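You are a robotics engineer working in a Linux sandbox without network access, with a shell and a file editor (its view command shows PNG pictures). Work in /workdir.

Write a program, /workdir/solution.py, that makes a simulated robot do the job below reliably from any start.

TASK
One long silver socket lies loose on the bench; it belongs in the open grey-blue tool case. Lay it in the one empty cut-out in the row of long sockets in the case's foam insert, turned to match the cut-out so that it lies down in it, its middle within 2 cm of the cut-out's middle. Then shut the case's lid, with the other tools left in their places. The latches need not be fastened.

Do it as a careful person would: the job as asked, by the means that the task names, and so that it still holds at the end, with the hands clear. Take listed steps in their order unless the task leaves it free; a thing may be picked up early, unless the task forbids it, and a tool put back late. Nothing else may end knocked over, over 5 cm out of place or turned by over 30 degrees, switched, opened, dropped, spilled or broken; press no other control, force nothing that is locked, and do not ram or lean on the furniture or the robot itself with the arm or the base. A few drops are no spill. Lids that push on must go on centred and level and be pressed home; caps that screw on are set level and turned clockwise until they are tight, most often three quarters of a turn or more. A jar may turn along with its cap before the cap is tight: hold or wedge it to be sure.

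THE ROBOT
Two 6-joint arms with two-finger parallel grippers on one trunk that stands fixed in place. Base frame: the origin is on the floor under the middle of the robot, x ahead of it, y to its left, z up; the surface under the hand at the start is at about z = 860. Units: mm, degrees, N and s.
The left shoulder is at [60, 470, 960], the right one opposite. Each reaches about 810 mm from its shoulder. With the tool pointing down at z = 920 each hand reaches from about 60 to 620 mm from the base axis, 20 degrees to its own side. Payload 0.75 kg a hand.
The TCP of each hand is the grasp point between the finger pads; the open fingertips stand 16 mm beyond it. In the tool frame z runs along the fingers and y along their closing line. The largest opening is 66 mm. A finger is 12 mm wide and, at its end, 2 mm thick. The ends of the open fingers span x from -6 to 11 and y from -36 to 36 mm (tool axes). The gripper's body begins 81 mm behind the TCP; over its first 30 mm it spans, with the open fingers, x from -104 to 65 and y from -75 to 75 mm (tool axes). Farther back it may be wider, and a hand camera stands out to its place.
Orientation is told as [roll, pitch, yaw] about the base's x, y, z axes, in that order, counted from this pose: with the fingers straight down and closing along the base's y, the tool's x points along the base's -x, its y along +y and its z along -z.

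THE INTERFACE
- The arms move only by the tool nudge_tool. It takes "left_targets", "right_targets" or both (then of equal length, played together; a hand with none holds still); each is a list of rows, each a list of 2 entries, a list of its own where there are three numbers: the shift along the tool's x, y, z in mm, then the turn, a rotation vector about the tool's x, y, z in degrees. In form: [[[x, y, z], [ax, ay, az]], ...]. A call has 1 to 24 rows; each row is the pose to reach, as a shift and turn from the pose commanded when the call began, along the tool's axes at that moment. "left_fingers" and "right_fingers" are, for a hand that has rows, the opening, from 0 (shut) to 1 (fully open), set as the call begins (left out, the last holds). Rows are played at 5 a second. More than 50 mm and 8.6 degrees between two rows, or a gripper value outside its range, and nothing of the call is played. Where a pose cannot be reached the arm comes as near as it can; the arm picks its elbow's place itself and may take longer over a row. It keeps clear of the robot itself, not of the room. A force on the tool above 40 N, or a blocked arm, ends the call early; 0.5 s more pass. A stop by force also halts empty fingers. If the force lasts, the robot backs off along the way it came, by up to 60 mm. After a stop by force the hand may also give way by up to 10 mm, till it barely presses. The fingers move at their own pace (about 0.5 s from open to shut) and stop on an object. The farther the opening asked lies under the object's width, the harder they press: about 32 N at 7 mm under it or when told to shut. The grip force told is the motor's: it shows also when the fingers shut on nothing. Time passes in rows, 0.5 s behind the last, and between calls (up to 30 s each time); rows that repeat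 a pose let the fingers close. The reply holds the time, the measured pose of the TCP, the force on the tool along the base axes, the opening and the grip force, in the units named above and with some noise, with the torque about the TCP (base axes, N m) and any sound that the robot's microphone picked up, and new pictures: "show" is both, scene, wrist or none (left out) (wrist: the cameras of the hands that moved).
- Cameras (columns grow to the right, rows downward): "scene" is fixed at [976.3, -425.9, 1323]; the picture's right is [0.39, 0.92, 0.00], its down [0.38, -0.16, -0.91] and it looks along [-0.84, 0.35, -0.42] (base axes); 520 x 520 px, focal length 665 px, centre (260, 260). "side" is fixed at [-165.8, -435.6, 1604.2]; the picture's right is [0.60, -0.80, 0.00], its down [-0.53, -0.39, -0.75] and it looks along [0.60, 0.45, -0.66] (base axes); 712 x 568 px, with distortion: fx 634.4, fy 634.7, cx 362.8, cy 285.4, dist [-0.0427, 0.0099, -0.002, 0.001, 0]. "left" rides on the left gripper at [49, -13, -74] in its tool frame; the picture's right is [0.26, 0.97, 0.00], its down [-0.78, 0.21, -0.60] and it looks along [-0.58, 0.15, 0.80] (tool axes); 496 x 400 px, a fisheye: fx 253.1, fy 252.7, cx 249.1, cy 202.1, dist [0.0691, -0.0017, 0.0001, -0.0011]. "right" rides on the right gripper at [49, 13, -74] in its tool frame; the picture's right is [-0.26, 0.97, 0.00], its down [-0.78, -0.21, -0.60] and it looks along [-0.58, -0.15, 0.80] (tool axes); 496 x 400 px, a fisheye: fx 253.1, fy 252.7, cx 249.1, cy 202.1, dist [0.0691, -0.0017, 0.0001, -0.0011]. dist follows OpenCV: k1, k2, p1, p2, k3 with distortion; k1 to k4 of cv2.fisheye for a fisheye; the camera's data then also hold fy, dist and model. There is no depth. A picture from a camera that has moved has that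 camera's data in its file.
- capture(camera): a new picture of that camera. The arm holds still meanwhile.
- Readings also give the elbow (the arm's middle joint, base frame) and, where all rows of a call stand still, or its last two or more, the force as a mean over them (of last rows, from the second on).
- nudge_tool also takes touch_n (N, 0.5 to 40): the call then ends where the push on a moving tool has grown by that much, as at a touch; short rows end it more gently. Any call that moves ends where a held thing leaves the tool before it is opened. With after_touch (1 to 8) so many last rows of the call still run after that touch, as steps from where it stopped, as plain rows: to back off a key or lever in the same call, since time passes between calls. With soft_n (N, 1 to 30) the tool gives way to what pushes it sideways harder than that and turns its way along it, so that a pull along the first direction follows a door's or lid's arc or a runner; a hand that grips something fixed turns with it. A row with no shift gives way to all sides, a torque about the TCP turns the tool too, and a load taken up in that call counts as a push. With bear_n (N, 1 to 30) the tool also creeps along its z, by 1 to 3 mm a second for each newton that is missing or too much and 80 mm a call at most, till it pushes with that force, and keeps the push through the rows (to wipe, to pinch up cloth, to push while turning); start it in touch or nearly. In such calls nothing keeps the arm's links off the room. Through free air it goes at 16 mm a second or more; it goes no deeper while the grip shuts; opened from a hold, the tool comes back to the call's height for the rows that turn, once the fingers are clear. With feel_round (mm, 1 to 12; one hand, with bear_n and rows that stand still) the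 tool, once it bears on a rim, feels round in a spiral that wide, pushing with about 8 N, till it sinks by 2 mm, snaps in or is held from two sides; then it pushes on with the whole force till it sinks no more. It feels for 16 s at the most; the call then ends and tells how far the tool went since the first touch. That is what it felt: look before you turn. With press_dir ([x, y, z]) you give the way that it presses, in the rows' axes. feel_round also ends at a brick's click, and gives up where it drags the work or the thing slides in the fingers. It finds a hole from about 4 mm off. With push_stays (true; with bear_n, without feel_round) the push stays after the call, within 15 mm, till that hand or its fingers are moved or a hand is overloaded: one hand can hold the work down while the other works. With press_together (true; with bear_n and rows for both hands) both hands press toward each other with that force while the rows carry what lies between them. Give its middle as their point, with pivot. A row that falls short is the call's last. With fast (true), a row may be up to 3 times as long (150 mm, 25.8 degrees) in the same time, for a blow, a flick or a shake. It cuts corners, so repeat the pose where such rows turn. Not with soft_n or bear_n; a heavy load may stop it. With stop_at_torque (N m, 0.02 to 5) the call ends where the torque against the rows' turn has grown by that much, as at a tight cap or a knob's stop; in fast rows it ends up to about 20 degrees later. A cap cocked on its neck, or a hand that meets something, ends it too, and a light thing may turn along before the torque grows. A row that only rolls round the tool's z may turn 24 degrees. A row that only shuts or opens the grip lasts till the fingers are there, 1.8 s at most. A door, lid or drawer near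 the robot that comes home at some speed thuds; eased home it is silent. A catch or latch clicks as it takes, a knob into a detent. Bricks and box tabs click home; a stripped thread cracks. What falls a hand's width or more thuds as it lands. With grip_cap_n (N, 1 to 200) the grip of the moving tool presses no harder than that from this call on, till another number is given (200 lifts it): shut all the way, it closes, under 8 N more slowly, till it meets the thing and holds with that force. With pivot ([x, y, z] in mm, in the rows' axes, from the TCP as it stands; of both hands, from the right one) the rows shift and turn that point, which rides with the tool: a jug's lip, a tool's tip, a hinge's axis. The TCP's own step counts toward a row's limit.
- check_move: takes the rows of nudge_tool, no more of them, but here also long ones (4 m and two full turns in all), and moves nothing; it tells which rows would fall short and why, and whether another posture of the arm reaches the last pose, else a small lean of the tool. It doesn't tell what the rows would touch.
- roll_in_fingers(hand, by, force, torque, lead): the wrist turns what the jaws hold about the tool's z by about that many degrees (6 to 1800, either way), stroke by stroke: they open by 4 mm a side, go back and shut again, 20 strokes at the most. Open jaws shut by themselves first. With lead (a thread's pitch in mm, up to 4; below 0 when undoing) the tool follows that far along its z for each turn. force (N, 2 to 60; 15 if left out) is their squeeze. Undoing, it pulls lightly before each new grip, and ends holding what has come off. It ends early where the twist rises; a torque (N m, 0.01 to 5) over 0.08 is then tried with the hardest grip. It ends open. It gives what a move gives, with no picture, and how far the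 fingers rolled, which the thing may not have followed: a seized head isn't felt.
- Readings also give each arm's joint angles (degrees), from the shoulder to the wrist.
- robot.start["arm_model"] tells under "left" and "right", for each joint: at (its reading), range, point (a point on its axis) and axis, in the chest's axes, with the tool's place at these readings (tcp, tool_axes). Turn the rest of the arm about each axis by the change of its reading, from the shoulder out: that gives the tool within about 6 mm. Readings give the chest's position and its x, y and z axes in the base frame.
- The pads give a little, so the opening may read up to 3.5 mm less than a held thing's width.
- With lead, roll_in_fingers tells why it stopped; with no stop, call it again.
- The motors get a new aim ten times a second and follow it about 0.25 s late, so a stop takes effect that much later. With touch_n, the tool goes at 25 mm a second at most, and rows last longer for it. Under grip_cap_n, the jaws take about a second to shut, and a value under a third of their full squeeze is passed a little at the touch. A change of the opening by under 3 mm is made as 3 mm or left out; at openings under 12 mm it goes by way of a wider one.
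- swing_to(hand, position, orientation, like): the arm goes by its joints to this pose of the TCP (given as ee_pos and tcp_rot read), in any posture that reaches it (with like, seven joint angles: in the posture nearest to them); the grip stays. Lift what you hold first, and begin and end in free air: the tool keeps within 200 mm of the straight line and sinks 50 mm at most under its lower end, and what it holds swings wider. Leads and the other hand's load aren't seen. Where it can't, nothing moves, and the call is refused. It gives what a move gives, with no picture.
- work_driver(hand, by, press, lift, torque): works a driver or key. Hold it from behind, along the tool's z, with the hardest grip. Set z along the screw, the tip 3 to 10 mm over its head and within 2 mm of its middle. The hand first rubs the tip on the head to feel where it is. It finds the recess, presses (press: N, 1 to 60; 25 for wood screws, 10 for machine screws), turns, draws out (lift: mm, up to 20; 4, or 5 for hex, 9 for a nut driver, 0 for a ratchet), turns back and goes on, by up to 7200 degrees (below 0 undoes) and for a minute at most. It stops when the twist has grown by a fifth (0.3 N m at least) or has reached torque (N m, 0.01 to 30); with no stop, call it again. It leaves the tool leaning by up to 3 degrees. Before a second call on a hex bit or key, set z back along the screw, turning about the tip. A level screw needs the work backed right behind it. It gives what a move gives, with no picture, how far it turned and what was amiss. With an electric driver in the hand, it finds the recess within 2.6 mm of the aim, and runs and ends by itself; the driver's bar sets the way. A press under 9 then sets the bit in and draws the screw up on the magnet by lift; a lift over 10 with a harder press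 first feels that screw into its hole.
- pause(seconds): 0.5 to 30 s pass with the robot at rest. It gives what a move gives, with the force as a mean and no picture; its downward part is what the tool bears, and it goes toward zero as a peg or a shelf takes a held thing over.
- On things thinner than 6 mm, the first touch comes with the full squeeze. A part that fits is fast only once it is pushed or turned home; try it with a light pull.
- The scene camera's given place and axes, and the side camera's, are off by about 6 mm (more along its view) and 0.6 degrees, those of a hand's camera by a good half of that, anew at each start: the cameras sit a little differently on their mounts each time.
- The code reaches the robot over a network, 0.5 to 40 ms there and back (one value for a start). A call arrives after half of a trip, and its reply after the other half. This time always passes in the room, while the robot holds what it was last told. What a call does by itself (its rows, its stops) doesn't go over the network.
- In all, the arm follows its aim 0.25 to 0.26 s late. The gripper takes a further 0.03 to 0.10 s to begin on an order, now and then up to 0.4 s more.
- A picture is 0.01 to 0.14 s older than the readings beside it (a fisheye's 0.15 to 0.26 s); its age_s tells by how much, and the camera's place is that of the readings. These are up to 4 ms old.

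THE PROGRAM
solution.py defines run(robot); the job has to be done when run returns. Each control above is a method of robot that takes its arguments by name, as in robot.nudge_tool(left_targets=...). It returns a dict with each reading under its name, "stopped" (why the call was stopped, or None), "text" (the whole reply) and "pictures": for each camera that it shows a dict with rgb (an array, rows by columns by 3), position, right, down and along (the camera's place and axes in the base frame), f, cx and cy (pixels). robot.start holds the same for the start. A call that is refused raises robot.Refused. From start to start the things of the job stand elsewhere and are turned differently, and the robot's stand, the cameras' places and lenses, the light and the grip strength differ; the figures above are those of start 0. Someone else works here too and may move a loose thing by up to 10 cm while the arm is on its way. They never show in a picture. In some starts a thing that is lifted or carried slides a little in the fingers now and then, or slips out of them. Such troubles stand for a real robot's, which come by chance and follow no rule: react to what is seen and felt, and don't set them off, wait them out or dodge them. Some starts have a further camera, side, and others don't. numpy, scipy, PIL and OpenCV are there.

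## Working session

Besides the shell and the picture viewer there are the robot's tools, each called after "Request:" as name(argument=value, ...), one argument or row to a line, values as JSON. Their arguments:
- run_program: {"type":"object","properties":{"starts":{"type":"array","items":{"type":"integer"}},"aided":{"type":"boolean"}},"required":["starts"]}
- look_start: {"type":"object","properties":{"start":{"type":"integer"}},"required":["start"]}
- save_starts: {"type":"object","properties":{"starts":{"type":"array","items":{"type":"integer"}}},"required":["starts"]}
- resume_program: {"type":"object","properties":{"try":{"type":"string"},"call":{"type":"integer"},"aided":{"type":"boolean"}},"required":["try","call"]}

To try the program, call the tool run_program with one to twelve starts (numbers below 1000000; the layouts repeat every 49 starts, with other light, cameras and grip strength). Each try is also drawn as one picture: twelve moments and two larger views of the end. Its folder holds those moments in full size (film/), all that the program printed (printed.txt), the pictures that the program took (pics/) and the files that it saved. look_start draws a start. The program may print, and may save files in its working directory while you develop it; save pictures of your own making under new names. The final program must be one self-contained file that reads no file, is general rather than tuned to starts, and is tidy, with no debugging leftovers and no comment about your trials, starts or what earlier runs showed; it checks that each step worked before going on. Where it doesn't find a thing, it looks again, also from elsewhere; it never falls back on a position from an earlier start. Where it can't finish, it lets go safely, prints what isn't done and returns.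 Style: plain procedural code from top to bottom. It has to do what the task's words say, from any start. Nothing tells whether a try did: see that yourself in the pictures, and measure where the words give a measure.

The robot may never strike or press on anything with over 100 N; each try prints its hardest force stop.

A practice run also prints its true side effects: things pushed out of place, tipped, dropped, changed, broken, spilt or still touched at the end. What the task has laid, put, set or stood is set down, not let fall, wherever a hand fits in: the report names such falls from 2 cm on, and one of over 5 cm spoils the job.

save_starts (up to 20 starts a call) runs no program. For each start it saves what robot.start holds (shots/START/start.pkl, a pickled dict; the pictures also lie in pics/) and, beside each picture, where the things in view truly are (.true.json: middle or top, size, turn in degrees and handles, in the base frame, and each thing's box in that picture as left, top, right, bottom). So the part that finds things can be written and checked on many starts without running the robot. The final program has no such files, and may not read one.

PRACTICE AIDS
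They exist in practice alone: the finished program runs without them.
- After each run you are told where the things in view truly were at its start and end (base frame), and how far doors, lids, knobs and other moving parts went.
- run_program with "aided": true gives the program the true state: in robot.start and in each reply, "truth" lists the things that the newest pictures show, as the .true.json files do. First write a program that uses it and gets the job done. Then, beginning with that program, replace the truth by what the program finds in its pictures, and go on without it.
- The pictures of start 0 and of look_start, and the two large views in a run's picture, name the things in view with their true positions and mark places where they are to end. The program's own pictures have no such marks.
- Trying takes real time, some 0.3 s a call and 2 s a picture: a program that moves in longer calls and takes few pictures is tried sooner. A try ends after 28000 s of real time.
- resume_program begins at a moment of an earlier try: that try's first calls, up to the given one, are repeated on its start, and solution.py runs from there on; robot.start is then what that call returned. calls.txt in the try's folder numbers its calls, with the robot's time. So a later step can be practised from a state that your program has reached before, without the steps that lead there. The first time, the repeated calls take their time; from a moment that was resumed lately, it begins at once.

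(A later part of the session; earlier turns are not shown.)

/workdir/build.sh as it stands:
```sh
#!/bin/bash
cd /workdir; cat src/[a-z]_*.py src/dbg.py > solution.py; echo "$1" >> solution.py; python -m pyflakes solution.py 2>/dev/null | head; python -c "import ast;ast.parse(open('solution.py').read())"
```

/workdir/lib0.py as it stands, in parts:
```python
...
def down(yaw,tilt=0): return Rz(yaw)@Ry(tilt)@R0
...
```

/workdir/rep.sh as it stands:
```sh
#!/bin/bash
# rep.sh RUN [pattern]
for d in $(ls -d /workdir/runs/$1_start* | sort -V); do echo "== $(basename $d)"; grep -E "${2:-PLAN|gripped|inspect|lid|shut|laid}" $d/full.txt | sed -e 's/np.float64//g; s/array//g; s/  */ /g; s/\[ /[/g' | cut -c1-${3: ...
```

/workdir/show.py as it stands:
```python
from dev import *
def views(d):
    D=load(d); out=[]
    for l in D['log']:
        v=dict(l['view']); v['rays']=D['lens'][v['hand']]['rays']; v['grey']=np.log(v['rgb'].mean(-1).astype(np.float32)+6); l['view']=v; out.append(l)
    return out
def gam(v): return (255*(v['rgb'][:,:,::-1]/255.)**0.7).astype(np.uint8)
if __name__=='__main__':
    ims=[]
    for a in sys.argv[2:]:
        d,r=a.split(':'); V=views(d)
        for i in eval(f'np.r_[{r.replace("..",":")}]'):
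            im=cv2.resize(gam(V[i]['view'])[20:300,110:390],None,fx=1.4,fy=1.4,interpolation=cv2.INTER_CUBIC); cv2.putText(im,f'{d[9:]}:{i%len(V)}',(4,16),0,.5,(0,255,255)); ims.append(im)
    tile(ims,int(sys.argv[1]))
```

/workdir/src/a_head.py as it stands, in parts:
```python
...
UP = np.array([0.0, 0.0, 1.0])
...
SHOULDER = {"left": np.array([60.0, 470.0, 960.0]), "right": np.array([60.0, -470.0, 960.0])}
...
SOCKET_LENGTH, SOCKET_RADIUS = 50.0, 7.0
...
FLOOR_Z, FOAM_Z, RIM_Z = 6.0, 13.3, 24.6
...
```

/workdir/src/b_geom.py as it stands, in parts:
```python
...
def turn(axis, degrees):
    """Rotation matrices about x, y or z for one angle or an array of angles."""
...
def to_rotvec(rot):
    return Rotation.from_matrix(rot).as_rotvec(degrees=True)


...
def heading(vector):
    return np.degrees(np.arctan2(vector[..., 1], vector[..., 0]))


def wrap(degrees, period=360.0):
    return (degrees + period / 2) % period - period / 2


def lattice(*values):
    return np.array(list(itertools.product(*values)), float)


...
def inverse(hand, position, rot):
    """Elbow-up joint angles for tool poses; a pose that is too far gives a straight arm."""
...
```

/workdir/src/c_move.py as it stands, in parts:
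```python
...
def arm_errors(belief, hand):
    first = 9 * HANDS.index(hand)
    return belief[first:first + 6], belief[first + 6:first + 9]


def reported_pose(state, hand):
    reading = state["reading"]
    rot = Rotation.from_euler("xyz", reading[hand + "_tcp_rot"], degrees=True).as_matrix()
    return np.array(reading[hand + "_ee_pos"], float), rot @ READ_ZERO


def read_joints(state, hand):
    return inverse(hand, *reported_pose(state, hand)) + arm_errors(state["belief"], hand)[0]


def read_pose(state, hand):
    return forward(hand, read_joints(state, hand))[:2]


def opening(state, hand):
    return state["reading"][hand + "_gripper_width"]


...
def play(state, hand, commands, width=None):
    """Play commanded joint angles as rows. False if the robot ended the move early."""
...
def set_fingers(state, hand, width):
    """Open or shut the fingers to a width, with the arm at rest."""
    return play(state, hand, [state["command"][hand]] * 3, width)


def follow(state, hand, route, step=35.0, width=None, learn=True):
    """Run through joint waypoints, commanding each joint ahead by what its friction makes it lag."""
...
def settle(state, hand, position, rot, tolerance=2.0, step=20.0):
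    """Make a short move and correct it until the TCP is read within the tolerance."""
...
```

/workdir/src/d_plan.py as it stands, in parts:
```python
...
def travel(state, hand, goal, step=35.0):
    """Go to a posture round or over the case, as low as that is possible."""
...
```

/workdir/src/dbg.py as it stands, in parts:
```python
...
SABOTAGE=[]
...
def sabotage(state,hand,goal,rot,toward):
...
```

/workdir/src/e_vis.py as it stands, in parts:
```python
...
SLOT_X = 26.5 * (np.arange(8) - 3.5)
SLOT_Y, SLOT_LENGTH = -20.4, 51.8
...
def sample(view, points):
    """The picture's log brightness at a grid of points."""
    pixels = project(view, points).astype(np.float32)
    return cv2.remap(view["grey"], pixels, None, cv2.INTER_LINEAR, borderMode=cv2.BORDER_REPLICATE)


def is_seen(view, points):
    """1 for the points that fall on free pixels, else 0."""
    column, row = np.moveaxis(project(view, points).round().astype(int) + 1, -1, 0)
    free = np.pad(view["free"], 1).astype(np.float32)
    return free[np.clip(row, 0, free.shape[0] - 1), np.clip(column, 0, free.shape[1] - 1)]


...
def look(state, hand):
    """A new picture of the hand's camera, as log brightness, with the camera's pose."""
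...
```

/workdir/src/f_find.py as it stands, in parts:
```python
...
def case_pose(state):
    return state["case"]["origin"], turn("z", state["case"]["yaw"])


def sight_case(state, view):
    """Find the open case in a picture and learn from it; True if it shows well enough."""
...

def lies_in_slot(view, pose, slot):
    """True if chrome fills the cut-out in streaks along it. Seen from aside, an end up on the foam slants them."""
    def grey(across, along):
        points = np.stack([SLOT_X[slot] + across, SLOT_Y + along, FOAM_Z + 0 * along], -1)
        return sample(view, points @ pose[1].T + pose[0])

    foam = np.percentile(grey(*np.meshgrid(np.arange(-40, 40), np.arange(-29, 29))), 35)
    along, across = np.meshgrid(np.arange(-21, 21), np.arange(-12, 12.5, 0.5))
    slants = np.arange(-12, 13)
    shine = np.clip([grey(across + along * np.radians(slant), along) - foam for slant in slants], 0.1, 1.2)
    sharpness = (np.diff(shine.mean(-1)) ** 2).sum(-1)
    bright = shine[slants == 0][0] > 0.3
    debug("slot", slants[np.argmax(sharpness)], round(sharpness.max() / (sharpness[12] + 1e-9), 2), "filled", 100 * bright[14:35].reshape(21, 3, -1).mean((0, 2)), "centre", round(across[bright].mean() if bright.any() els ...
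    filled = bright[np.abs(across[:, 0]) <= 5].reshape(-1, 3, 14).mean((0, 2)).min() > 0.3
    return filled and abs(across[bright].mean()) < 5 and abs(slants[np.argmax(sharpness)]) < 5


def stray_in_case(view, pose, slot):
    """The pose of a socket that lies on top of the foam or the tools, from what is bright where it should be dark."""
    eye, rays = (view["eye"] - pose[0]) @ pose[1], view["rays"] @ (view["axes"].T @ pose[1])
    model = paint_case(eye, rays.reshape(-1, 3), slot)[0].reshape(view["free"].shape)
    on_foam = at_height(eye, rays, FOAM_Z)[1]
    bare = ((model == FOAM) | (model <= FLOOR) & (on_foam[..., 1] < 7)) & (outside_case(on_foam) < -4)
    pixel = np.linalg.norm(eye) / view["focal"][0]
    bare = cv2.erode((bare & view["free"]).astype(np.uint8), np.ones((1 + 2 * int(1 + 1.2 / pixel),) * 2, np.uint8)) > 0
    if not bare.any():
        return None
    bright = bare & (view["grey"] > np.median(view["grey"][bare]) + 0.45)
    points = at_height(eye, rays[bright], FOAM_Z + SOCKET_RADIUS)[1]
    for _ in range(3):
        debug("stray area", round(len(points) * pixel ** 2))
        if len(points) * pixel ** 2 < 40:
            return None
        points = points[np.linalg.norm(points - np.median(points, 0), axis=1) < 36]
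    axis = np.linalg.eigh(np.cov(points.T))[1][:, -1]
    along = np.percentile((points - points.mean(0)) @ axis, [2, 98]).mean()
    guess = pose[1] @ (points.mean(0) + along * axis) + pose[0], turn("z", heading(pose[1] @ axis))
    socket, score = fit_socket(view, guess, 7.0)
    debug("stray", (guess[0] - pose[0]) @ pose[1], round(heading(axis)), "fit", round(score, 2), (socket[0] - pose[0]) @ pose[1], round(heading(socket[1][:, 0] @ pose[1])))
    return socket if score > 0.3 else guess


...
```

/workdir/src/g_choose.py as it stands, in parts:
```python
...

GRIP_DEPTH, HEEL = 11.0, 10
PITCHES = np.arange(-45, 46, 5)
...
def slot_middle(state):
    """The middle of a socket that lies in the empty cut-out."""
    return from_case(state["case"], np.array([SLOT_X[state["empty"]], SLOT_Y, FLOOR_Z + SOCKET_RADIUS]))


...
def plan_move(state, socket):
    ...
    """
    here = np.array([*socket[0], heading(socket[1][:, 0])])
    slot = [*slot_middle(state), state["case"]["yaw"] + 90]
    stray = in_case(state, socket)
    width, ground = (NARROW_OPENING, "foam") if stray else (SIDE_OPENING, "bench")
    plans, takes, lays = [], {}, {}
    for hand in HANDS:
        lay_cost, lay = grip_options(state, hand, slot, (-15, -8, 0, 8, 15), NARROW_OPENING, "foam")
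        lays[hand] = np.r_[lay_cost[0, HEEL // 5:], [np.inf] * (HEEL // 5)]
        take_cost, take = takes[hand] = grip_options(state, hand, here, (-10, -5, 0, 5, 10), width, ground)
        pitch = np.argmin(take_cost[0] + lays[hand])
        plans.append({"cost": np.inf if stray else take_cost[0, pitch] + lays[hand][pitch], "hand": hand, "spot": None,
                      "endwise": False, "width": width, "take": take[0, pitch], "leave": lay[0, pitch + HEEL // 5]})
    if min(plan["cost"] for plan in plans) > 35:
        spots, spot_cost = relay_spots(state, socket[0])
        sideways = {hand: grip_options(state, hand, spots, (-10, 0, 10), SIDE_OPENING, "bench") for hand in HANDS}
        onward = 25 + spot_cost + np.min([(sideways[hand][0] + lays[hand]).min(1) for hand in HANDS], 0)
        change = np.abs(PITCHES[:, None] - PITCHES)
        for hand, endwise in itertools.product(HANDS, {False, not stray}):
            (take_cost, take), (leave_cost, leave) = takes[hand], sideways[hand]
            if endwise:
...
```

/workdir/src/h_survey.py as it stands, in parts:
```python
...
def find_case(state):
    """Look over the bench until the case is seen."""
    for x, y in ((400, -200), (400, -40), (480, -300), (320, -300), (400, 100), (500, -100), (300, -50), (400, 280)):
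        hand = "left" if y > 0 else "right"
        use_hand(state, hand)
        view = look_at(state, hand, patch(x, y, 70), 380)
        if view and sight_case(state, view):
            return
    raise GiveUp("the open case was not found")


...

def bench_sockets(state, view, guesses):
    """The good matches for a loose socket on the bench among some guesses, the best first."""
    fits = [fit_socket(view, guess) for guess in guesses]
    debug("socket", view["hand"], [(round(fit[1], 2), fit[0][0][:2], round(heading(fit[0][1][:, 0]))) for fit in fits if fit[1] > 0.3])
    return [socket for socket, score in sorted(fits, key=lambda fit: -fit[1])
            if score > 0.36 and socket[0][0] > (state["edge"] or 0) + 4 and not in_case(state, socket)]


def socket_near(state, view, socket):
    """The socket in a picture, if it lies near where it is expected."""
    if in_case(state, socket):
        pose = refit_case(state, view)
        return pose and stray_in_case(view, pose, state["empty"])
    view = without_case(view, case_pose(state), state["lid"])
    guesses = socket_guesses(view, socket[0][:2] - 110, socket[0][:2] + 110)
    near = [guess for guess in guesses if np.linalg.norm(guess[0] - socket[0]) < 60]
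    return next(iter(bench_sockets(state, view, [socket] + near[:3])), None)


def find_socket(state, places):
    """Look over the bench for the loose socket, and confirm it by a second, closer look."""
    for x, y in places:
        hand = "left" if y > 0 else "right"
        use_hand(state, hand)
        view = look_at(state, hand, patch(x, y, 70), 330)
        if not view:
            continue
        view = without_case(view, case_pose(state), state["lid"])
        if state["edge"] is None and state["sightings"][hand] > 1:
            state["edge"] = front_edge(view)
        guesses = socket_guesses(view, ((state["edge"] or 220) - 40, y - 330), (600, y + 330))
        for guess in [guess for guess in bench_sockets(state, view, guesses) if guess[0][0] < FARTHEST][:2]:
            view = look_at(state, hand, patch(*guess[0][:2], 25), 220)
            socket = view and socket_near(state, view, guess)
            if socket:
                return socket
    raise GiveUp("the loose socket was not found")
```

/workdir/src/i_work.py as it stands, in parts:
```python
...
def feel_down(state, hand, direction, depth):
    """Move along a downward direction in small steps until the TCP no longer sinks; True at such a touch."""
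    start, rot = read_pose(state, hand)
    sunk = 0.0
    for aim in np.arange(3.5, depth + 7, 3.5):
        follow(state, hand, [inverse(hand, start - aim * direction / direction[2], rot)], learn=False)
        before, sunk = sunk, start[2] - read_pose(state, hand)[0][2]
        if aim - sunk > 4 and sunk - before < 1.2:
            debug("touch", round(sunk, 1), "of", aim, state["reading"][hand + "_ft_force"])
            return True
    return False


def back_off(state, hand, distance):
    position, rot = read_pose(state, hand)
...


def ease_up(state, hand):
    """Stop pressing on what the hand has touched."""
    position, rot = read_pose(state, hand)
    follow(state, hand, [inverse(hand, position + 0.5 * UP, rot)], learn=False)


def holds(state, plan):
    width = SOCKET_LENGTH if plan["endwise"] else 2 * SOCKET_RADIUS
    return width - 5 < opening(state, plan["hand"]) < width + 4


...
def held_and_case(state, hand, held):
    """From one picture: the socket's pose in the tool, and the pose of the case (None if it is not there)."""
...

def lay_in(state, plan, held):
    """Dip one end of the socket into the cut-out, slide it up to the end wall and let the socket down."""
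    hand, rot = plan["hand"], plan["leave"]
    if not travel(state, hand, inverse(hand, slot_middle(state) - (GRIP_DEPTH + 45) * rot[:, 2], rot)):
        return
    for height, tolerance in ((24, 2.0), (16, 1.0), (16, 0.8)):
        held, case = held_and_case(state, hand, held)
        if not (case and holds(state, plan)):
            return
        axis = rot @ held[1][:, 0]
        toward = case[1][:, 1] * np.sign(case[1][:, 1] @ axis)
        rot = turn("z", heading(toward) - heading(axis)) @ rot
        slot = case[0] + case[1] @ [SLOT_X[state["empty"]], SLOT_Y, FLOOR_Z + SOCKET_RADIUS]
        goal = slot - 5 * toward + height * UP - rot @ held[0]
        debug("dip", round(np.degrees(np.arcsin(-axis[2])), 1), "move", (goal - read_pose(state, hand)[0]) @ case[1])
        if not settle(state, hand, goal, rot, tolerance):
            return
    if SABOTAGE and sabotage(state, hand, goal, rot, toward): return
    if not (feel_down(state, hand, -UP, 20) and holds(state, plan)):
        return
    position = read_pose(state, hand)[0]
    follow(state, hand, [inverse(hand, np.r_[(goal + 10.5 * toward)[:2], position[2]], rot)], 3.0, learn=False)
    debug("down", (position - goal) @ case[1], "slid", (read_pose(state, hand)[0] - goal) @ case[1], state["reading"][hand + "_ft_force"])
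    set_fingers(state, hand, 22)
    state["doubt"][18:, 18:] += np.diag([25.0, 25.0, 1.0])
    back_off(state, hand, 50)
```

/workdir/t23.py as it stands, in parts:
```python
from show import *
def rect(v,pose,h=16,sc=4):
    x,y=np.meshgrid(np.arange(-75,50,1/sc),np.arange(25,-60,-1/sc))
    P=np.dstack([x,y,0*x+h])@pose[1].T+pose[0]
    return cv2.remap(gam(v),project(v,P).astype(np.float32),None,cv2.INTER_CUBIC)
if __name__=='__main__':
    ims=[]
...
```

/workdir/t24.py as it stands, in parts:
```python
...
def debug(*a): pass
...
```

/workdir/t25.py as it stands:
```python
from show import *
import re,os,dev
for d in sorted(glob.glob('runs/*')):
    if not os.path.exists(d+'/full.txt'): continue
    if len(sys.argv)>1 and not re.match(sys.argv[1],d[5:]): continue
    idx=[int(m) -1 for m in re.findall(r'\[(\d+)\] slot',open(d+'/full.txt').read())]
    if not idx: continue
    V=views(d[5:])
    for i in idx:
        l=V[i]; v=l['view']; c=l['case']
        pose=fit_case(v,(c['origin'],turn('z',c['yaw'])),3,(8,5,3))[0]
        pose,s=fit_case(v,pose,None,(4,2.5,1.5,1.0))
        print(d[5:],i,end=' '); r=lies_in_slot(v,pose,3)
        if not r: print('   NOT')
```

```bash
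cd /workdir && python - <<'E'
p='src/h_survey.py'; s=open(p).read()
s=s.replace('''def bench_sockets(state, view, guesses):
    """The good matches for a loose socket on the bench among some guesses, the best first."""''','''def bench_sockets(state, view, guesses, least=0.36):
    """The matches for a loose socket on the bench that score at least so much, the best first."""''').replace('score > 0.36 and','score > least and')
s=s.replace('''def socket_near(state, view, socket):''','''def socket_near(state, view, socket, least):''').replace('[socket] + near[:3])), None)','[socket] + near[:3], least)), None)').replace('socket_near(state, view, guess)','socket_near(state, view, guess, 0.36)')
open(p,'w').write(s)
p='src/f_find.py'; s=open(p).read()
s=s.replace('abs(slants[np.argmax(sharpness)]) < 5','sharpness.max() < 1.3 * sharpness[slants == 0][0]')
open(p,'w').write(s)
p='src/i_work.py'; s=open(p).read()
s=s.replace('socket_near(state, view, socket)','socket_near(state, view, socket, 0.25)')
a=s.index('    position = read_pose(state, hand)[0]\n    follow(state, hand, [inverse(hand, np.r_[(goal'); b=s.index('    set_fingers(state, hand, 22)')
s=s[:a]+'''    position = read_pose(state, hand)[0]
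    debug("down", (position - goal) @ case[1], state["reading"][hand + "_ft_force"] @ case[1], 10 * (read_joints(state, hand) - arm_errors(state["belief"], hand)[0] - state["command"][hand]), 10 * state["lag"][hand].T.ravel())
    for ahead in np.arange(1.5, 11, 1.5):
        follow(state, hand, [inverse(hand, np.r_[(goal + ahead * toward)[:2], position[2]], rot)], learn=False)
        debug("slid", ahead, (read_pose(state, hand)[0] - goal) @ case[1], state["reading"][hand + "_ft_force"] @ case[1], 10 * (read_joints(state, hand) - arm_errors(state["belief"], hand)[0] - state["command"][hand]), round(np.linalg.norm(to_rotvec(read_pose(state, hand)[1].T @ rot)), 1))
'''+s[b:]
open(p,'w').write(s)
E
./build.sh ""
```

```text
(no output)
```

Request:
run_program(
  starts=[10,6],
)

```text
start 10: the program ran to its end; ended at 350 s after 237 calls; force stops 0; side effects: none; picture: runs/013_start10/film.png
truly, at the start (base frame, mm): 10 mm deep socket middle [335.0, 50.0, 867.0], turned -90.0 degrees; tool case foam top [334.0, -265.0, 874.0], turned -48.0 degrees; tool case lid middle [403.0, -202.0, 933.0], turned to 105.0 degrees (shut 0.0, open 105.0); tool case left latch middle [374.0, -163.0, 1006.0], turned to 80.0 degrees (shut 0.0, open 80.0); tool case right latch middle [439.0, -234.0, 1006.0], turned to 80.0 degrees (shut 0.0, open 80.0); 9 mm deep socket middle [326.0, -290.0, 872.0], turned -48.0 degrees; 11 mm deep socket middle [290.0, -250.0, 874.0], turned -48.0 degrees; 8 mm deep socket middle [344.0, -309.0, 872.0], turned -48.0 degrees; 12 mm deep socket middle [273.0, -232.0, 874.0], turned -48.0 degrees; tee handle head middle [315.0, -224.0, 875.0], slid to -0.0 (shut 0.0, open 47.0); 7 mm deep socket middle [362.0,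 -329.0, 872.0], turned -47.0 degrees; tool case middle [333.0, -266.0, 872.0], turned -48.0 degrees; sliding tee handle middle [315.0, -224.0, 872.0], turned -48.0 degrees; 13 mm deep socket middle [255.0, -212.0, 875.0], turned -48.0 degrees; spinner handle middle [343.0, -223.0, 877.0], turned -137.0 degrees; 6 mm deep socket middle [380.0, -348.0, 872.0], turned -47.0 degrees
truly, at the end (base frame, mm): 10 mm deep socket middle [305.0, -273.0, 873.0], turned -47.0 degrees; tool case foam top [331.0, -269.0, 874.0], turned -47.0 degrees; tool case lid middle [331.0, -269.0, 904.0], turned to -0.0 degrees (shut 0.0, open 105.0); tool case right latch middle [311.0, -352.0, 890.0], turned to 79.6 degrees (shut 0.0, open 80.0); 6 mm deep socket middle [377.0, -351.0, 872.0], turned -47.0 degrees; 7 mm deep socket middle [360.0, -332.0, 872.0], turned -47.0 degrees; 8 mm deep socket middle [341.0, -312.0, 872.0], turned -47.0 degrees; tool case left latch middle [246.0, -282.0, 890.0], turned to 79.6 degrees (shut 0.0, open 80.0); 9 mm deep socket middle [323.0, -292.0, 872.0], turned -47.0 degrees; tool case middle [329.0, -270.0, 872.0], turned -47.0 degrees; 11 mm deep socket middle [287.0, -254.0, 873.0], turned -47.0 degrees; 12 mm deep socket middle [270.0, -235.0, 874.0], turned -47.0 degrees; sliding tee handle middle [312.0, -228.0, 872.0], turned -47.0 degrees; spinner handle middle [340.0, -225.0, 877.0], turned -137.0 degrees; 13 mm deep socket middle [252.0, -216.0, 875.0], turned -47.0 degrees; parts tray middle [550.0, 335.0, 870.0], turned -94.0 degrees
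truly, parts that move: tool case lid turns from 0 (shut) to 105 (open) degrees: 105 at the start, -0 to 105 on the way, -0 at the end; tool case left latch turns from 0 (shut) to 80 (open) degrees: 80 at the start, 79.6 to 80 on the way, 79.6 at the end; tool case right latch turns from 0 (shut) to 80 (open) degrees: 80 at the start, 79.6 to 80 on the way, 79.6 at the end; tee handle head slides from 0 (shut) to 47 (open) mm: -0 at the start, -0 to -0 on the way, -0 at the end; universal joint tip turns from 0 (shut) to 40 (open) degrees: 0 at the start, 0 to 0 on the way, 0 at the end; universal joint cross turns from 0 (shut) to 40 (open) degrees: 0 at the start, -0.1 to 0 on the way, -0.1 at the end; breaker bar head turns from 0 (shut) to 90 (open) degrees: -0 at the start, -0 to -0 on the way, -0 at the end; ratchet drive square turns from 0 (shut) to 360 (open) degrees: -0 at the start, -0 to -0 on the way, -0 at the end

start 6: the program ran to its end; ended at 281 s after 197 calls; force stops 1, the hardest at 40 N; side effects: none; picture: runs/013_start6/film.png
truly, at the start (base frame, mm): 10 mm deep socket middle [335.0, 100.0, 867.0], turned -90.0 degrees; tool case foam top [442.0, -277.0, 874.0], turned -52.0 degrees; tool case lid middle [515.0, -219.0, 933.0], turned to 105.0 degrees (shut 0.0, open 105.0); tool case right latch middle [549.0, -254.0, 1006.0], turned to 80.0 degrees (shut 0.0, open 80.0); tool case left latch middle [489.0, -179.0, 1006.0], turned to 80.0 degrees (shut 0.0, open 80.0); 9 mm deep socket middle [433.0, -301.0, 872.0], turned -52.0 degrees; 8 mm deep socket middle [449.0, -322.0, 872.0], turned -52.0 degrees; 11 mm deep socket middle [399.0, -259.0, 874.0], turned -52.0 degrees; 12 mm deep socket middle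 [384.0, -239.0, 874.0], turned -52.0 degrees; 7 mm deep socket middle [465.0, -343.0, 872.0], turned -52.0 degrees; tool case middle [441.0, -278.0, 872.0], turned -52.0 degrees; 13 mm deep socket middle [367.0, -219.0, 875.0], turned -52.0 degrees; 6 mm deep socket middle [482.0, -364.0, 872.0], turned -52.0 degrees; tee handle head middle [426.0, -235.0, 875.0], slid to -0.0 (shut 0.0, open 47.0); sliding tee handle middle [426.0, -235.0, 872.0], turned -52.0 degrees; spinner handle middle [454.0, -236.0, 877.0], turned -142.0 degrees
truly, at the end (base frame, mm): 10 mm deep socket middle [412.0, -282.0, 873.0], turned -52.0 degrees; tool case foam top [438.0, -278.0, 874.0], turned -52.0 degrees; tool case lid middle [438.0, -278.0, 904.0], turned to -0.0 degrees (shut 0.0, open 105.0); tool case right latch middle [411.0, -360.0, 890.0], turned to 79.7 degrees (shut 0.0, open 80.0); tool case left latch middle [352.0, -285.0, 890.0], turned to 79.7 degrees (shut 0.0, open 80.0); 11 mm deep socket middle [395.0, -260.0, 874.0], turned -51.0 degrees; 12 mm deep socket middle [379.0, -239.0, 874.0], turned -52.0 degrees; tool case middle [436.0, -279.0, 872.0], turned -52.0 degrees; 13 mm deep socket middle [363.0, -219.0, 875.0], turned -52.0 degrees; parts tray middle [550.0, 385.0, 870.0], turned -94.0 degrees; stop bracket middle [640.0, 527.0, 885.0], turned -90.0 degrees; microfibre cloth middle [620.0, -561.0, 866.0], its own corners [[508.0, -482.0, 863.0], [534.0, -655.0, 863.0], [731.0, -638.0, 864.0], [706.0, -453.0, 863.0]], 95% lying open
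truly, parts that move: tool case lid turns from 0 (shut) to 105 (open) degrees: 105 at the start, -0 to 105 on the way, -0 at the end; tool case right latch turns from 0 (shut) to 80 (open) degrees: 80 at the start, 79.7 to 80 on the way, 79.7 at the end; tool case left latch turns from 0 (shut) to 80 (open) degrees: 80 at the start, 79.7 to 80 on the way, 79.7 at the end; tee handle head slides from 0 (shut) to 47 (open) mm: -0 at the start, -0 to -0 on the way, 0 at the end; universal joint cross turns from 0 (shut) to 40 (open) degrees: 0 at the start, 0 to 0 on the way, -0 at the end; breaker bar head turns from 0 (shut) to 90 (open) degrees: -0 at the start, -0 to -0 on the way, -0 at the end; ratchet drive square turns from 0 (shut) to 360 (open) degrees: -0 at the start, -0 to -0 on the way, -0 at the end; ratchet reversing dial turns from -25 (shut) to 25 (open) degrees: 25 at the start, 25 to 25 on the way, 25 at the end
```

```bash
cd /workdir && ./rep.sh 013 "PLAN|slot|down|slid|dip" 190 | sed 's/ edge.*//; s/ eye.*//'
```

```text
== 013_start6
[8] PLAN left 41 False [336. 40. 867.] -0,0,0 60,0,0
[11] PLAN right 11 False None -120,15,0 -142,25,0
[15] dip 9.8 move [-1.4 31.9 -21.2]
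[16] dip 9.8 move [-0.1 0.4 -7.7]
[17] dip 9.8 move [0.9 0.1 0. ]
[17] down [-0. 2.6 -6.3] [1. 0. 12.] [-2.5 -4.1 -1.5 1.8 2.1 -2.7] [0.7 -3.3 23.8 -0.4 7.4 1.8 0.7 4.1 1.6 -0.6 -4.4 -4. ]
[17] slid 1.5 [0.7 -0.6 -3.8] [1.9 12.1 -6.6] [0.1 21.7 -0.8 2.6 2.2 -4.2] 0.2
[17] slid 3.0 [1. -1.3 -3.7] [2.7 14.5 -6.4] [-0.8 20.5 -2.6 2.8 5.1 -4.5] 0.2
[17] slid 4.5 [1.3 -3.1 -1.9] [4.3 13.4 -3.6] [-0.6 19. -0.8 -1.7 3.2 -2.4] 0.7
[17] slid 6.0 [1.1 -6. -6.3] [2. -1.8 5.5] [-1.3 -0.6 2.4 -0.7 -0.4 -3.2] 0.4
[17] slid 7.5 [0.3 -7. -3.2] [2.6 12.7 -5.9] [-0.8 19.3 1.5 0.1 -0.3 -1.6] 0.5
[17] slid 9.0 [0.3 -7.1 -4. ] [-0.3 3.6 9.8] [2. -2. 0.1 -0.3 -0.7 -1.7] 0.6
[17] slid 10.5 [0.4 -9.8 -3.7] [2.2 14.1 -3.7] [2. 20.1 1.6 -2.9 -1.7 4.3] 0.5
[18] slot -3 1.39 filled [94.9 100. 97.6] centre 1.6
[19] PLAN right 43 False [336. -110. 867.] -143,15,0 -160,15,0
[21] PLAN right 6 False None -160,10,0 -142,20,0
[25] dip 10.3 move [-7.8 17.3 -22.9]
[26] dip 10.3 move [0.1 1.1 -7.4]
[27] dip 10.3 move [0.3 -1.3 -0.3]
[27] down [2.8 4.1 -7.8] [-0.7 -1.6 15.8] [-1.3 -6.1 -2.8 -3.3 1.9 4.2] [1.2 -1.4 21.5 1.3 6.3 1.5 -0.1 0.2 3.1 -0.5 -1. -0.2]
[27] slid 1.5 [-0.1 -0.5 -6.7] [3.2 14.6 -4.8] [-3.4 21.9 -1.2 4.3 1.8 -5. ] 0.5
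[27] slid 3.0 [0. -1.7 -6.4] [4.3 15.8 -4.4] [-1.8 20.6 1. 2.4 0.6 -0.6] 0.5
[27] slid 4.5 [-0.2 -3.4 -5.3] [3.5 13.7 -6.9] [-1.8 18.5 1.4 1.9 -2.4 -2.4] 0.5
[27] slid 6.0 [-1.5 -4.5 -6.6] [2.2 3.5 5. ] [0.5 0.3 1.4 -0.6 -3.9 2.3] 0.4
[27] slid 7.5 [-1.2 -5.6 -5.9] [2.2 15.5 -3.5] [3.4 20.5 -0.2 0.6 -2. 1. ] 0.4
[27] slid 9.0 [-0.4 -7.6 -5.4] [1.7 16.5 -3. ] [2.2 19.5 0.2 0.5 -1.4 -0.7] 0.4
[27] slid 10.5 [-0.2 -8.2 -5.5] [0.7 14.8 -3.5] [1.7 18.2 -0.8 2.5 -3.1 -3.4] 0.6
[28] slot -1 1.01 filled [96.3 99. 100. ] centre -0.2
== 013_start10
[8] PLAN right 22 False None 180,10,-10 -138,20,0
[12] dip 10.4 move [0.6 27.3 -19.2]
[13] dip 10.4 move [0. -0. -7.8]
[14] dip 10.4 move [0.2 -0.3 1.1]
[14] down [0.9 4. -9.6] [-1. -1.4 17.7] [2.1 -5.9 -3.9 -3.4 2.8 4.4] [2.3 -2.4 25. -2.6 9.8 1.3 -0.7 -1.2 1.4 -2.3 1.9 -0.9]
[14] slid 1.5 [0.4 0.6 -4.6] [-0.3 14. -6.2] [1.4 17.7 -0.8 -0.6 -1.4 2.6] 0.9
[14] slid 3.0 [-1.2 -1.9 -9.3] [3.3 0.1 9.2] [0.6 -1.9 -0.1 -3.7 1.1 3. ] 0.4
[14] slid 4.5 [0.9 -3.3 -4.1] [-1.2 11.8 -3.7] [0.2 14.7 1.2 0.4 1.7 -2.9] 1.0
[14] slid 6.0 [-0.2 -4.2 -9.8] [1.1 -2.6 5.1] [-1.9 0.2 -1.2 -1.3 0.3 0.6] 0.1
[14] slid 7.5 [1.3 -5.6 -4.7] [-1.2 11.7 -7.4] [-1.9 18. -1.9 3.6 1.3 -6. ] 0.7
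[14] slid 9.0 [1.1 -5.5 -6.5] [1.8 1.6 10.7] [-5.8 -4.4 -2.5 3.9 -0.8 -7.9] 0.8
[14] slid 10.5 [-0.4 -8.2 -3.6] [2.2 14.6 -5.1] [-0.1 16. -2.2 -5.1 1.2 5.4] 0.9
[15] slot -2 1.31 filled [100. 84. 70.7] centre 1.3
[16] PLAN right 50 False [336. 10. 867.] -137,15,0 -120,15,0
[18] PLAN right 10 False None -120,10,0 -138,20,0
[22] dip 10.3 move [1.9 18.8 -22.9]
[23] dip 10.3 move [-0.4 0.7 -8.5]
[24] dip 10.3 move [-0.2 -0.8 2.4]
[24] down [0.2 3.8 -7.5] [-1.4 -2.3 19.9] [0.7 -9.2 -4.6 -1. 6.1 2.8] [-0.2 -3.1 19.4 -1. 9.1 0.9 -0.1 -0.6 2.4 -1. 0.1 -4.9]
[24] slid 1.5 [-0.7 0.3 -4. ] [2.3 14.3 -5.6] [-3.1 14.6 -1. 4.6 -0.4 -6.8] 0.7
[24] slid 3.0 [-0.9 -1.2 -5.9] [0.6 -1.2 5.6] [-3.1 -2.3 -0.8 5.1 1.2 -6.2] 0.6
[24] slid 4.5 [-0.9 -2.4 -4.6] [2.4 13.8 -6.2] [-1.7 16.8 -2.5 0.4 0.6 -1.5] 0.5
[24] slid 6.0 [-0.1 -4.2 -6. ] [-1.5 15. -2.6] [-0.3 16.4 -2.1 1.5 3.2 0.7] 0.3
[24] slid 7.5 [0.9 -6. -5.4] [1.9 13.6 -3.4] [-0. 17.1 -1.2 -5.3 2.8 5.2] 0.5
[24] slid 9.0 [-0.1 -7.6 -6.1] [-0.8 14.2 -1.9] [0.7 15.2 -0.5 -3.3 1.6 4.9] 0.4
[24] slid 10.5 [0. -9.3 -4.3] [-0.4 11.1 -6.6] [-0.1 13.4 0.5 -0.2 -1.3 0.2] 0.7
[25] slot 6 2.48 filled [63.9 65.6 84. ] centre -4.1
[26] PLAN right 50 False [336. 10. 867.] -137,15,0 -120,15,0
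[28] PLAN right 10 False None -120,10,0 -138,20,0
[32] dip 10.2 move [0.6 16.4 -25.2]
[33] dip 10.2 move [-1.5 -0.1 -9.1]
[34] dip 10.2 move [1.1 -1.3 1.4]
[34] down [0.7 3. -7.3] [-1.4 -5.2 23. ] [-1.2 -11.9 -4.2 -1.8 1.7 -3.1] [-2.1 -3.2 18. -1.8 5.8 -1.6 2.3 3.2 -0.2 -1.8 -3.7 -3.4]
[34] slid 1.5 [0.8 -2.1 -6.8] [-1.1 5.9 -11. ] [-4.4 15.8 6.8 5.1 -1. -10.9] 0.4
[34] slid 3.0 [0.5 -3. -7. ] [1.5 12.3 -6.8] [-3.6 13.9 -0.8 1. -1.2 -6.1] 0.4
[34] slid 4.5 [0.1 -4.5 -6.3] [2. 15.2 -6.8] [-3.1 16.1 -2.3 1.8 0.3 -6.3] 0.5
[34] slid 6.0 [-1.2 -6.2 -6.2] [0. 15. -3.3] [-2.2 14.3 0.1 5.3 -1.3 -7.1] 0.5
[34] slid 7.5 [-0.7 -6.7 -6.9] [1.2 8.2 12.4] [0.5 -2.3 -1.7 -1.1 -3.7 -1.3] 0.4
[34] slid 9.0 [-0.6 -9.9 -6.6] [-0.9 16. -7. ] [-0.4 13.9 1.1 1.5 -2.9 -4.9] 0.5
[34] slid 10.5 [-0.5 -10.1 -7.1] [-0.4 -0.5 2.7] [-2.7 -2.8 1.8 8. -3.4 -10.6] 0.4
[35] slot 1 1.13 filled [57.5 69. 96.3] centre 0.8
```

```bash
cd /workdir && sed -i 's/np.arange(-75,50,1\/sc),np.arange(25,-60,-1\/sc)/np.arange(-55,30,1\/sc),np.arange(15,-58,-1\/sc)/' t23.py && python t23.py 3 013_start6:17 013_start10:14,24,34 012_start10:24 010_start4:15 >/dev/null; grep -h "stray \[" runs/013_start6/full.txt runs/013_start10/full.txt | cut -c1-100; grep -n -i "stop" runs/013_start6/calls.txt | cut -c1-200 | head -3
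```

```text
[19] stray [-15.7 -27.8  20.3] -91 fit 0.29 [-14.1 -21.5  20.3] -91
[20] stray [-17.  -29.8  20.3] 96 fit 0.39 [-13.5 -21.7  20.5] 93
[21] stray [-14.  -25.   20.3] -98 fit 0.49 [-13.7 -21.9  20.4] -90
[16] stray [-16.  -24.1  20.3] -88 fit 0.41 [-11.4 -26.9  20.2] -89
[17] stray [-15.2 -25.3  20.3] -90 fit 0.43 [-13.6 -21.4  20.4] -90
[18] stray [-13.9 -24.4  20.3] -99 fit 0.44 [-13.1 -22.3  20.3] -95
[26] stray [-13.3 -23.5  20.3] -91 fit 0.46 [-13.3 -24.6  20.3] -89
[27] stray [-13.4 -24.4  20.3] -92 fit 0.4 [-13.3 -21.8  20.3] -91
[28] stray [-14.5 -25.   20.3] -89 fit 0.44 [-13.9 -22.2  20.3] -90
```

View /workdir/v/a.png

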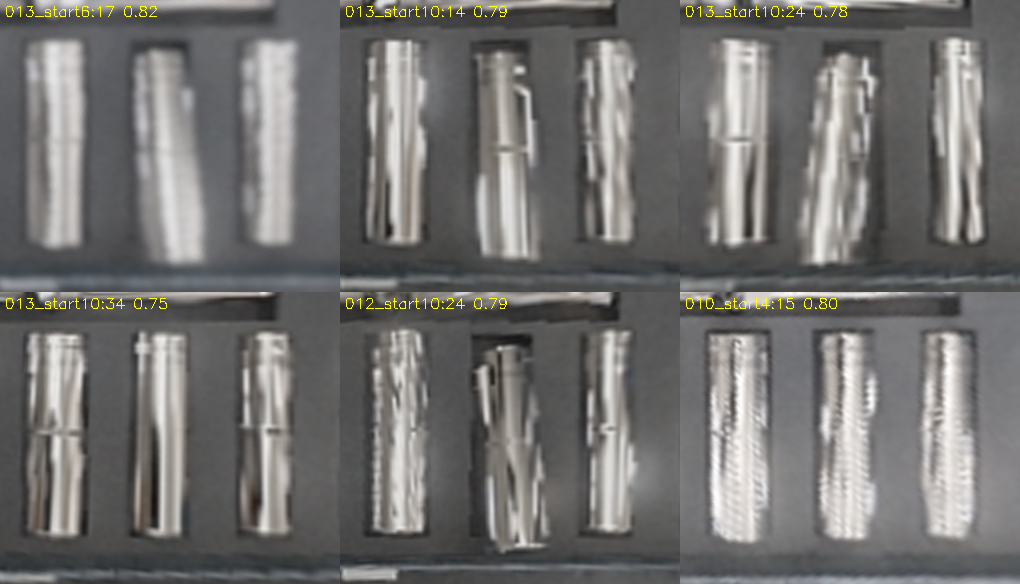

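```bash
cd /workdir && python - <<'E'
p='src/f_find.py'; s=open(p).read()
a=s.index('def lies_in_slot'); b=s.index('def stray_in_case')
s=s[:a]+'''def lies_in_slot(view, pose, slot):
    """True if chrome fills the cut-out, no farther forward or back than in the others, in streaks that run along it.

    Seen from aside, a socket with one end up on the foam shows slanting streaks.
    """
    def grey(x, y):
        return sample(view, np.dstack([x, SLOT_Y + y, FOAM_Z + 0 * y]) @ pose[1].T + pose[0])

    foam = np.percentile(grey(*np.meshgrid(SLOT_X[slot] + np.arange(-40, 40), np.arange(-29, 29))), 35)
    along, across = np.meshgrid(np.arange(-30, 30.1, 0.5), np.arange(-12, 12.1, 0.5))
    spans = []
    for x in SLOT_X[np.argsort(np.abs(SLOT_X - SLOT_X[slot]))[:3]]:
        bright = (grey(x + across, along) > foam + 0.3) & (np.abs(across) < 8)
        rows = along[0, bright.mean(0) > 0.12]
        if len(rows) < 90:
            return False
        spans.append([rows[0], rows[-1]])
    shift = (spans[0] - np.mean(spans[1:], 0)).mean()
    shine = np.array([grey(SLOT_X[slot] + across + along * np.radians(slant), along) for slant in range(-12, 13)])
    profiles = np.clip(shine - foam, 0.1, 1.2)[..., np.abs(along[0]) < 21].mean(-1)
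    sharpness = (np.diff(profiles) ** 2).sum(-1)
    aside = np.average(across[:, 0], weights=profiles[12] - 0.099)
    debug("slot", np.argmax(sharpness) - 12, round(sharpness.max() / (sharpness[12] + 1e-9), 2), "shift", round(shift, 1), np.ravel(spans), "aside", round(aside, 1), "eye", (view["eye"] - pose[0]) @ pose[1])
    return abs(shift) < 1.6 and abs(aside) < 5 and sharpness.max() < 1.28 * sharpness[12]


'''+s[b:]
open(p,'w').write(s)
E
python t25.py | sed 's/  */ /g' | cut -c1-130 | awk '{printf "%s%s", ($1=="NOT"?" <<NOT":"\n"), ($1=="NOT"?"":$0)}'
```

```text
010_start18 18 slot 0 1.0 shift 0.8 [-25.5 26.5 -27. 26. -25.5 25.5] aside 1.3 eye [-133. -2.8 209.4]
010_start29 22 slot -1 1.04 shift 0.2 [-26. 25.5 -26.5 25. -25.5 25. ] aside 0.2 eye [-119.9 3. 212.3]
010_start3 18 slot 0 1.0 shift -0.6 [-25.5 25. -25.5 26. -25. 26. ] aside -2.1 eye [ 82.2 -17.5 227.5]
010_start4 15 slot 3 1.14 shift 0.1 [-27. 24.5 -27.5 24. -26.5 24.5] aside 2.1 eye [-123.4 24.4 203.1]
011_start13 14 slot 6 1.55 shift -4.5 [-30. 21. -26.5 26. -25.5 26. ] aside -3.1 eye [129.9 -6.5 211.7] <<NOT
011_start17 17 slot -8 3.43 shift 0.5 [-26.5 26. -27. 25.5 -26. 24.5] aside -5.4 eye [124.6 -18.2 208.7] <<NOT
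011_start17 26 NOT
012_start1 15 slot -1 1.02 shift -0.8 [-25.5 25.5 -25. 26.5 -25. 26.5] aside 0.3 eye [-113.4 -25.9 220. ]
012_start10 14 slot -6 4.33 shift -4.2 [-30. 21. -26. 25.5 -25.5 25. ] aside 3.3 eye [-124.8 -7.7 216.1] <<NOT
012_start10 24 slot -3 2.48 shift -4.4 [-28.5 22. -24.5 27. -24.5 26.5] aside 2.5 eye [-113.8 -39.3 216.4] <<NOT
012_start11 13 slot -1 1.12 shift 0.2 [-26.5 26. -26.5 25.5 -26.5 25.5] aside 3.1 eye [-120.3 5.9 216.4]
012_start12 17 slot 0 1.0 shift -0.2 [-26.5 26. -26.5 26.5 -26. 26. ] aside 2.4 eye [-143.8 -21.1 201.2]
012_start2 14 slot -1 1.01 shift -0.4 [-25.5 26. -25.5 27. -25. 26. ] aside -2.6 eye [127.5 -40. 209.5]
012_start5 17 slot 0 1.0 shift 0.6 [-25. 26.5 -25.5 26. -25.5 25.5] aside 1.8 eye [-125.1 -13.8 215.3]
012_start6 17 slot -7 2.89 shift -3.2 [-30. 23. -26.5 26. -26. 25.5] aside 3.6 eye [-124.3 -2.2 211.7] <<NOT
012_start6 27 slot 1 1.01 shift -0.1 [-26. 26. -26.5 26.5 -25.5 26. ] aside -1.7 eye [126.1 -7.4 211. ]
012_start8 13 NOT
012_start8 18 NOT
012_start8 28 slot 0 1.0 shift -0.6 [-27. 24.5 -27. 25. -26. 25.5] aside 2.4 eye [-120.9 15.7 211.4]
013_start10 14 slot -2 1.29 shift -3.8 [-29.5 22. -25.5 25.5 -25.5 25.5] aside 1.4 eye [-126.6 -11.2 218. ] <<NOT
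013_start10 24 slot 6 2.45 shift -4.5 [-30. 21.5 -26. 26. -25. 26. ] aside -4.2 eye [126.3 -8.5 214.3] <<NOT
013_start10 34 slot 1 1.11 shift -0.1 [-26. 25.5 -26. 25.5 -25.5 25.5] aside 1.2 eye [-123.3 -0.5 218.6]
013_start6 17 slot -3 1.37 shift -3.4 [-30. 22.5 -26.5 25.5 -26. 25.5] aside 1.9 eye [-125.4 0.2 211.6] <<NOT
013_start6 27 slot -1 1.01 shift -0.2 [-26.5 25.5 -27. 26. -25.5 25.5] aside -0.2 eye [128.5 -8.5 207.4]
```

```bash
cd /workdir && python - <<'E'
p='src/f_find.py'; s=open(p).read()
s=s.replace('abs(shift) < 1.6','abs(shift) < 1.8')
open(p,'w').write(s)

p='src/g_choose.py'; s=open(p).read()
s=s.replace('GRIP_DEPTH, HEEL = 11.0, 10','GRIP_DEPTH = 11.0')
s=s.replace('lays[hand] = np.r_[lay_cost[0, HEEL // 5:], [np.inf] * (HEEL // 5)]','lays[hand] = lay_cost[0]').replace('lay[0, pitch + HEEL // 5]','lay[0, pitch]')
open(p,'w').write(s)

p='src/h_survey.py'; s=open(p).read()
s=s.replace('''            if view and sight_case(state, view):
                return view, fit_case''','''            row = slot_middle(state) + lattice([-35, 0, 35], [-28, 28], [0]) @ case_pose(state)[1].T
            if view and sight_case(state, view) and is_seen(view, row).all():
                return view, fit_case''')
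open(p,'w').write(s)

p='src/i_work.py'; s=open(p).read()
a=s.index('def ease_up'); b=s.index('def holds')
s=s[:a]+'''def ease_up(state, hand):
    """Stop pressing, by commanding the middle of the span in which friction holds each joint where it is."""
    play(state, hand, [inverse(hand, *reported_pose(state, hand)) - state["lag"][hand].mean(0)] * 2)


'''+s[b:]
s=s.replace('''        if aim - sunk > 4 and''','''        debug("feel", aim, read_pose(state, hand)[0] - start, state["reading"][hand + "_ft_force"][2])
        if aim - sunk > 4 and''')
a=s.index('def lay_in')
s=s[:a]+'''def lay_in(state, plan, held):
    """Lay the socket down a little short, so that its far end tips into the cut-out, and slide it home from there.

    The slide leads away from the shoulder, for that keeps the hand down.
    """
    hand, rot = plan["hand"], plan["leave"]
    if not travel(state, hand, inverse(hand, slot_middle(state) - (GRIP_DEPTH + 50) * rot[:, 2], rot)):
        return
    for height, tolerance in ((28, 2.0), (20, 1.0), (20, 0.8)):
        held, case = held_and_case(state, hand, held)
        if not (case and holds(state, plan)):
            return
        slot = case[0] + case[1] @ [SLOT_X[state["empty"]], SLOT_Y, FLOOR_Z + SOCKET_RADIUS]
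        away = case[1][:, 1] * np.sign(case[1][:, 1] @ (slot - SHOULDER[hand]))
        rot = turn("z", wrap(heading(away) - heading(rot @ held[1][:, 0]), 180)) @ rot
        goal = slot - 5.5 * away + height * UP - rot @ held[0]
        debug("dip", "move", (goal - read_pose(state, hand)[0]) @ case[1])
        if not settle(state, hand, goal, rot, tolerance):
            return
    if SABOTAGE and sabotage(state, hand, goal, rot, away): return
    if not (feel_down(state, hand, -UP, 24) and holds(state, plan)):
        return
    debug("down", (read_pose(state, hand)[0] - goal) @ case[1])
    ease_up(state, hand)
    set_fingers(state, hand, 21)
    debug("open", (read_pose(state, hand)[0] - goal) @ case[1]); look(state, hand)
    set_fingers(state, hand, 10)
    debug("regrip", (read_pose(state, hand)[0] - goal) @ case[1], opening(state, hand), state["reading"][hand + "_grip_force"])
    end = np.r_[(goal + 10 * away)[:2], read_pose(state, hand)[0][2] - 1]
    follow(state, hand, [inverse(hand, end, rot)], 3.0, learn=False)
    debug("slid", (read_pose(state, hand)[0] - goal) @ case[1], state["reading"][hand + "_ft_force"] @ case[1], opening(state, hand))
    set_fingers(state, hand, 22)
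    state["doubt"][18:, 18:] += np.diag([25.0, 25.0, 1.0])
    back_off(state, hand, 50)


'''
open(p,'w').write(s)
E
./build.sh ""
```

```text
(no output)
```

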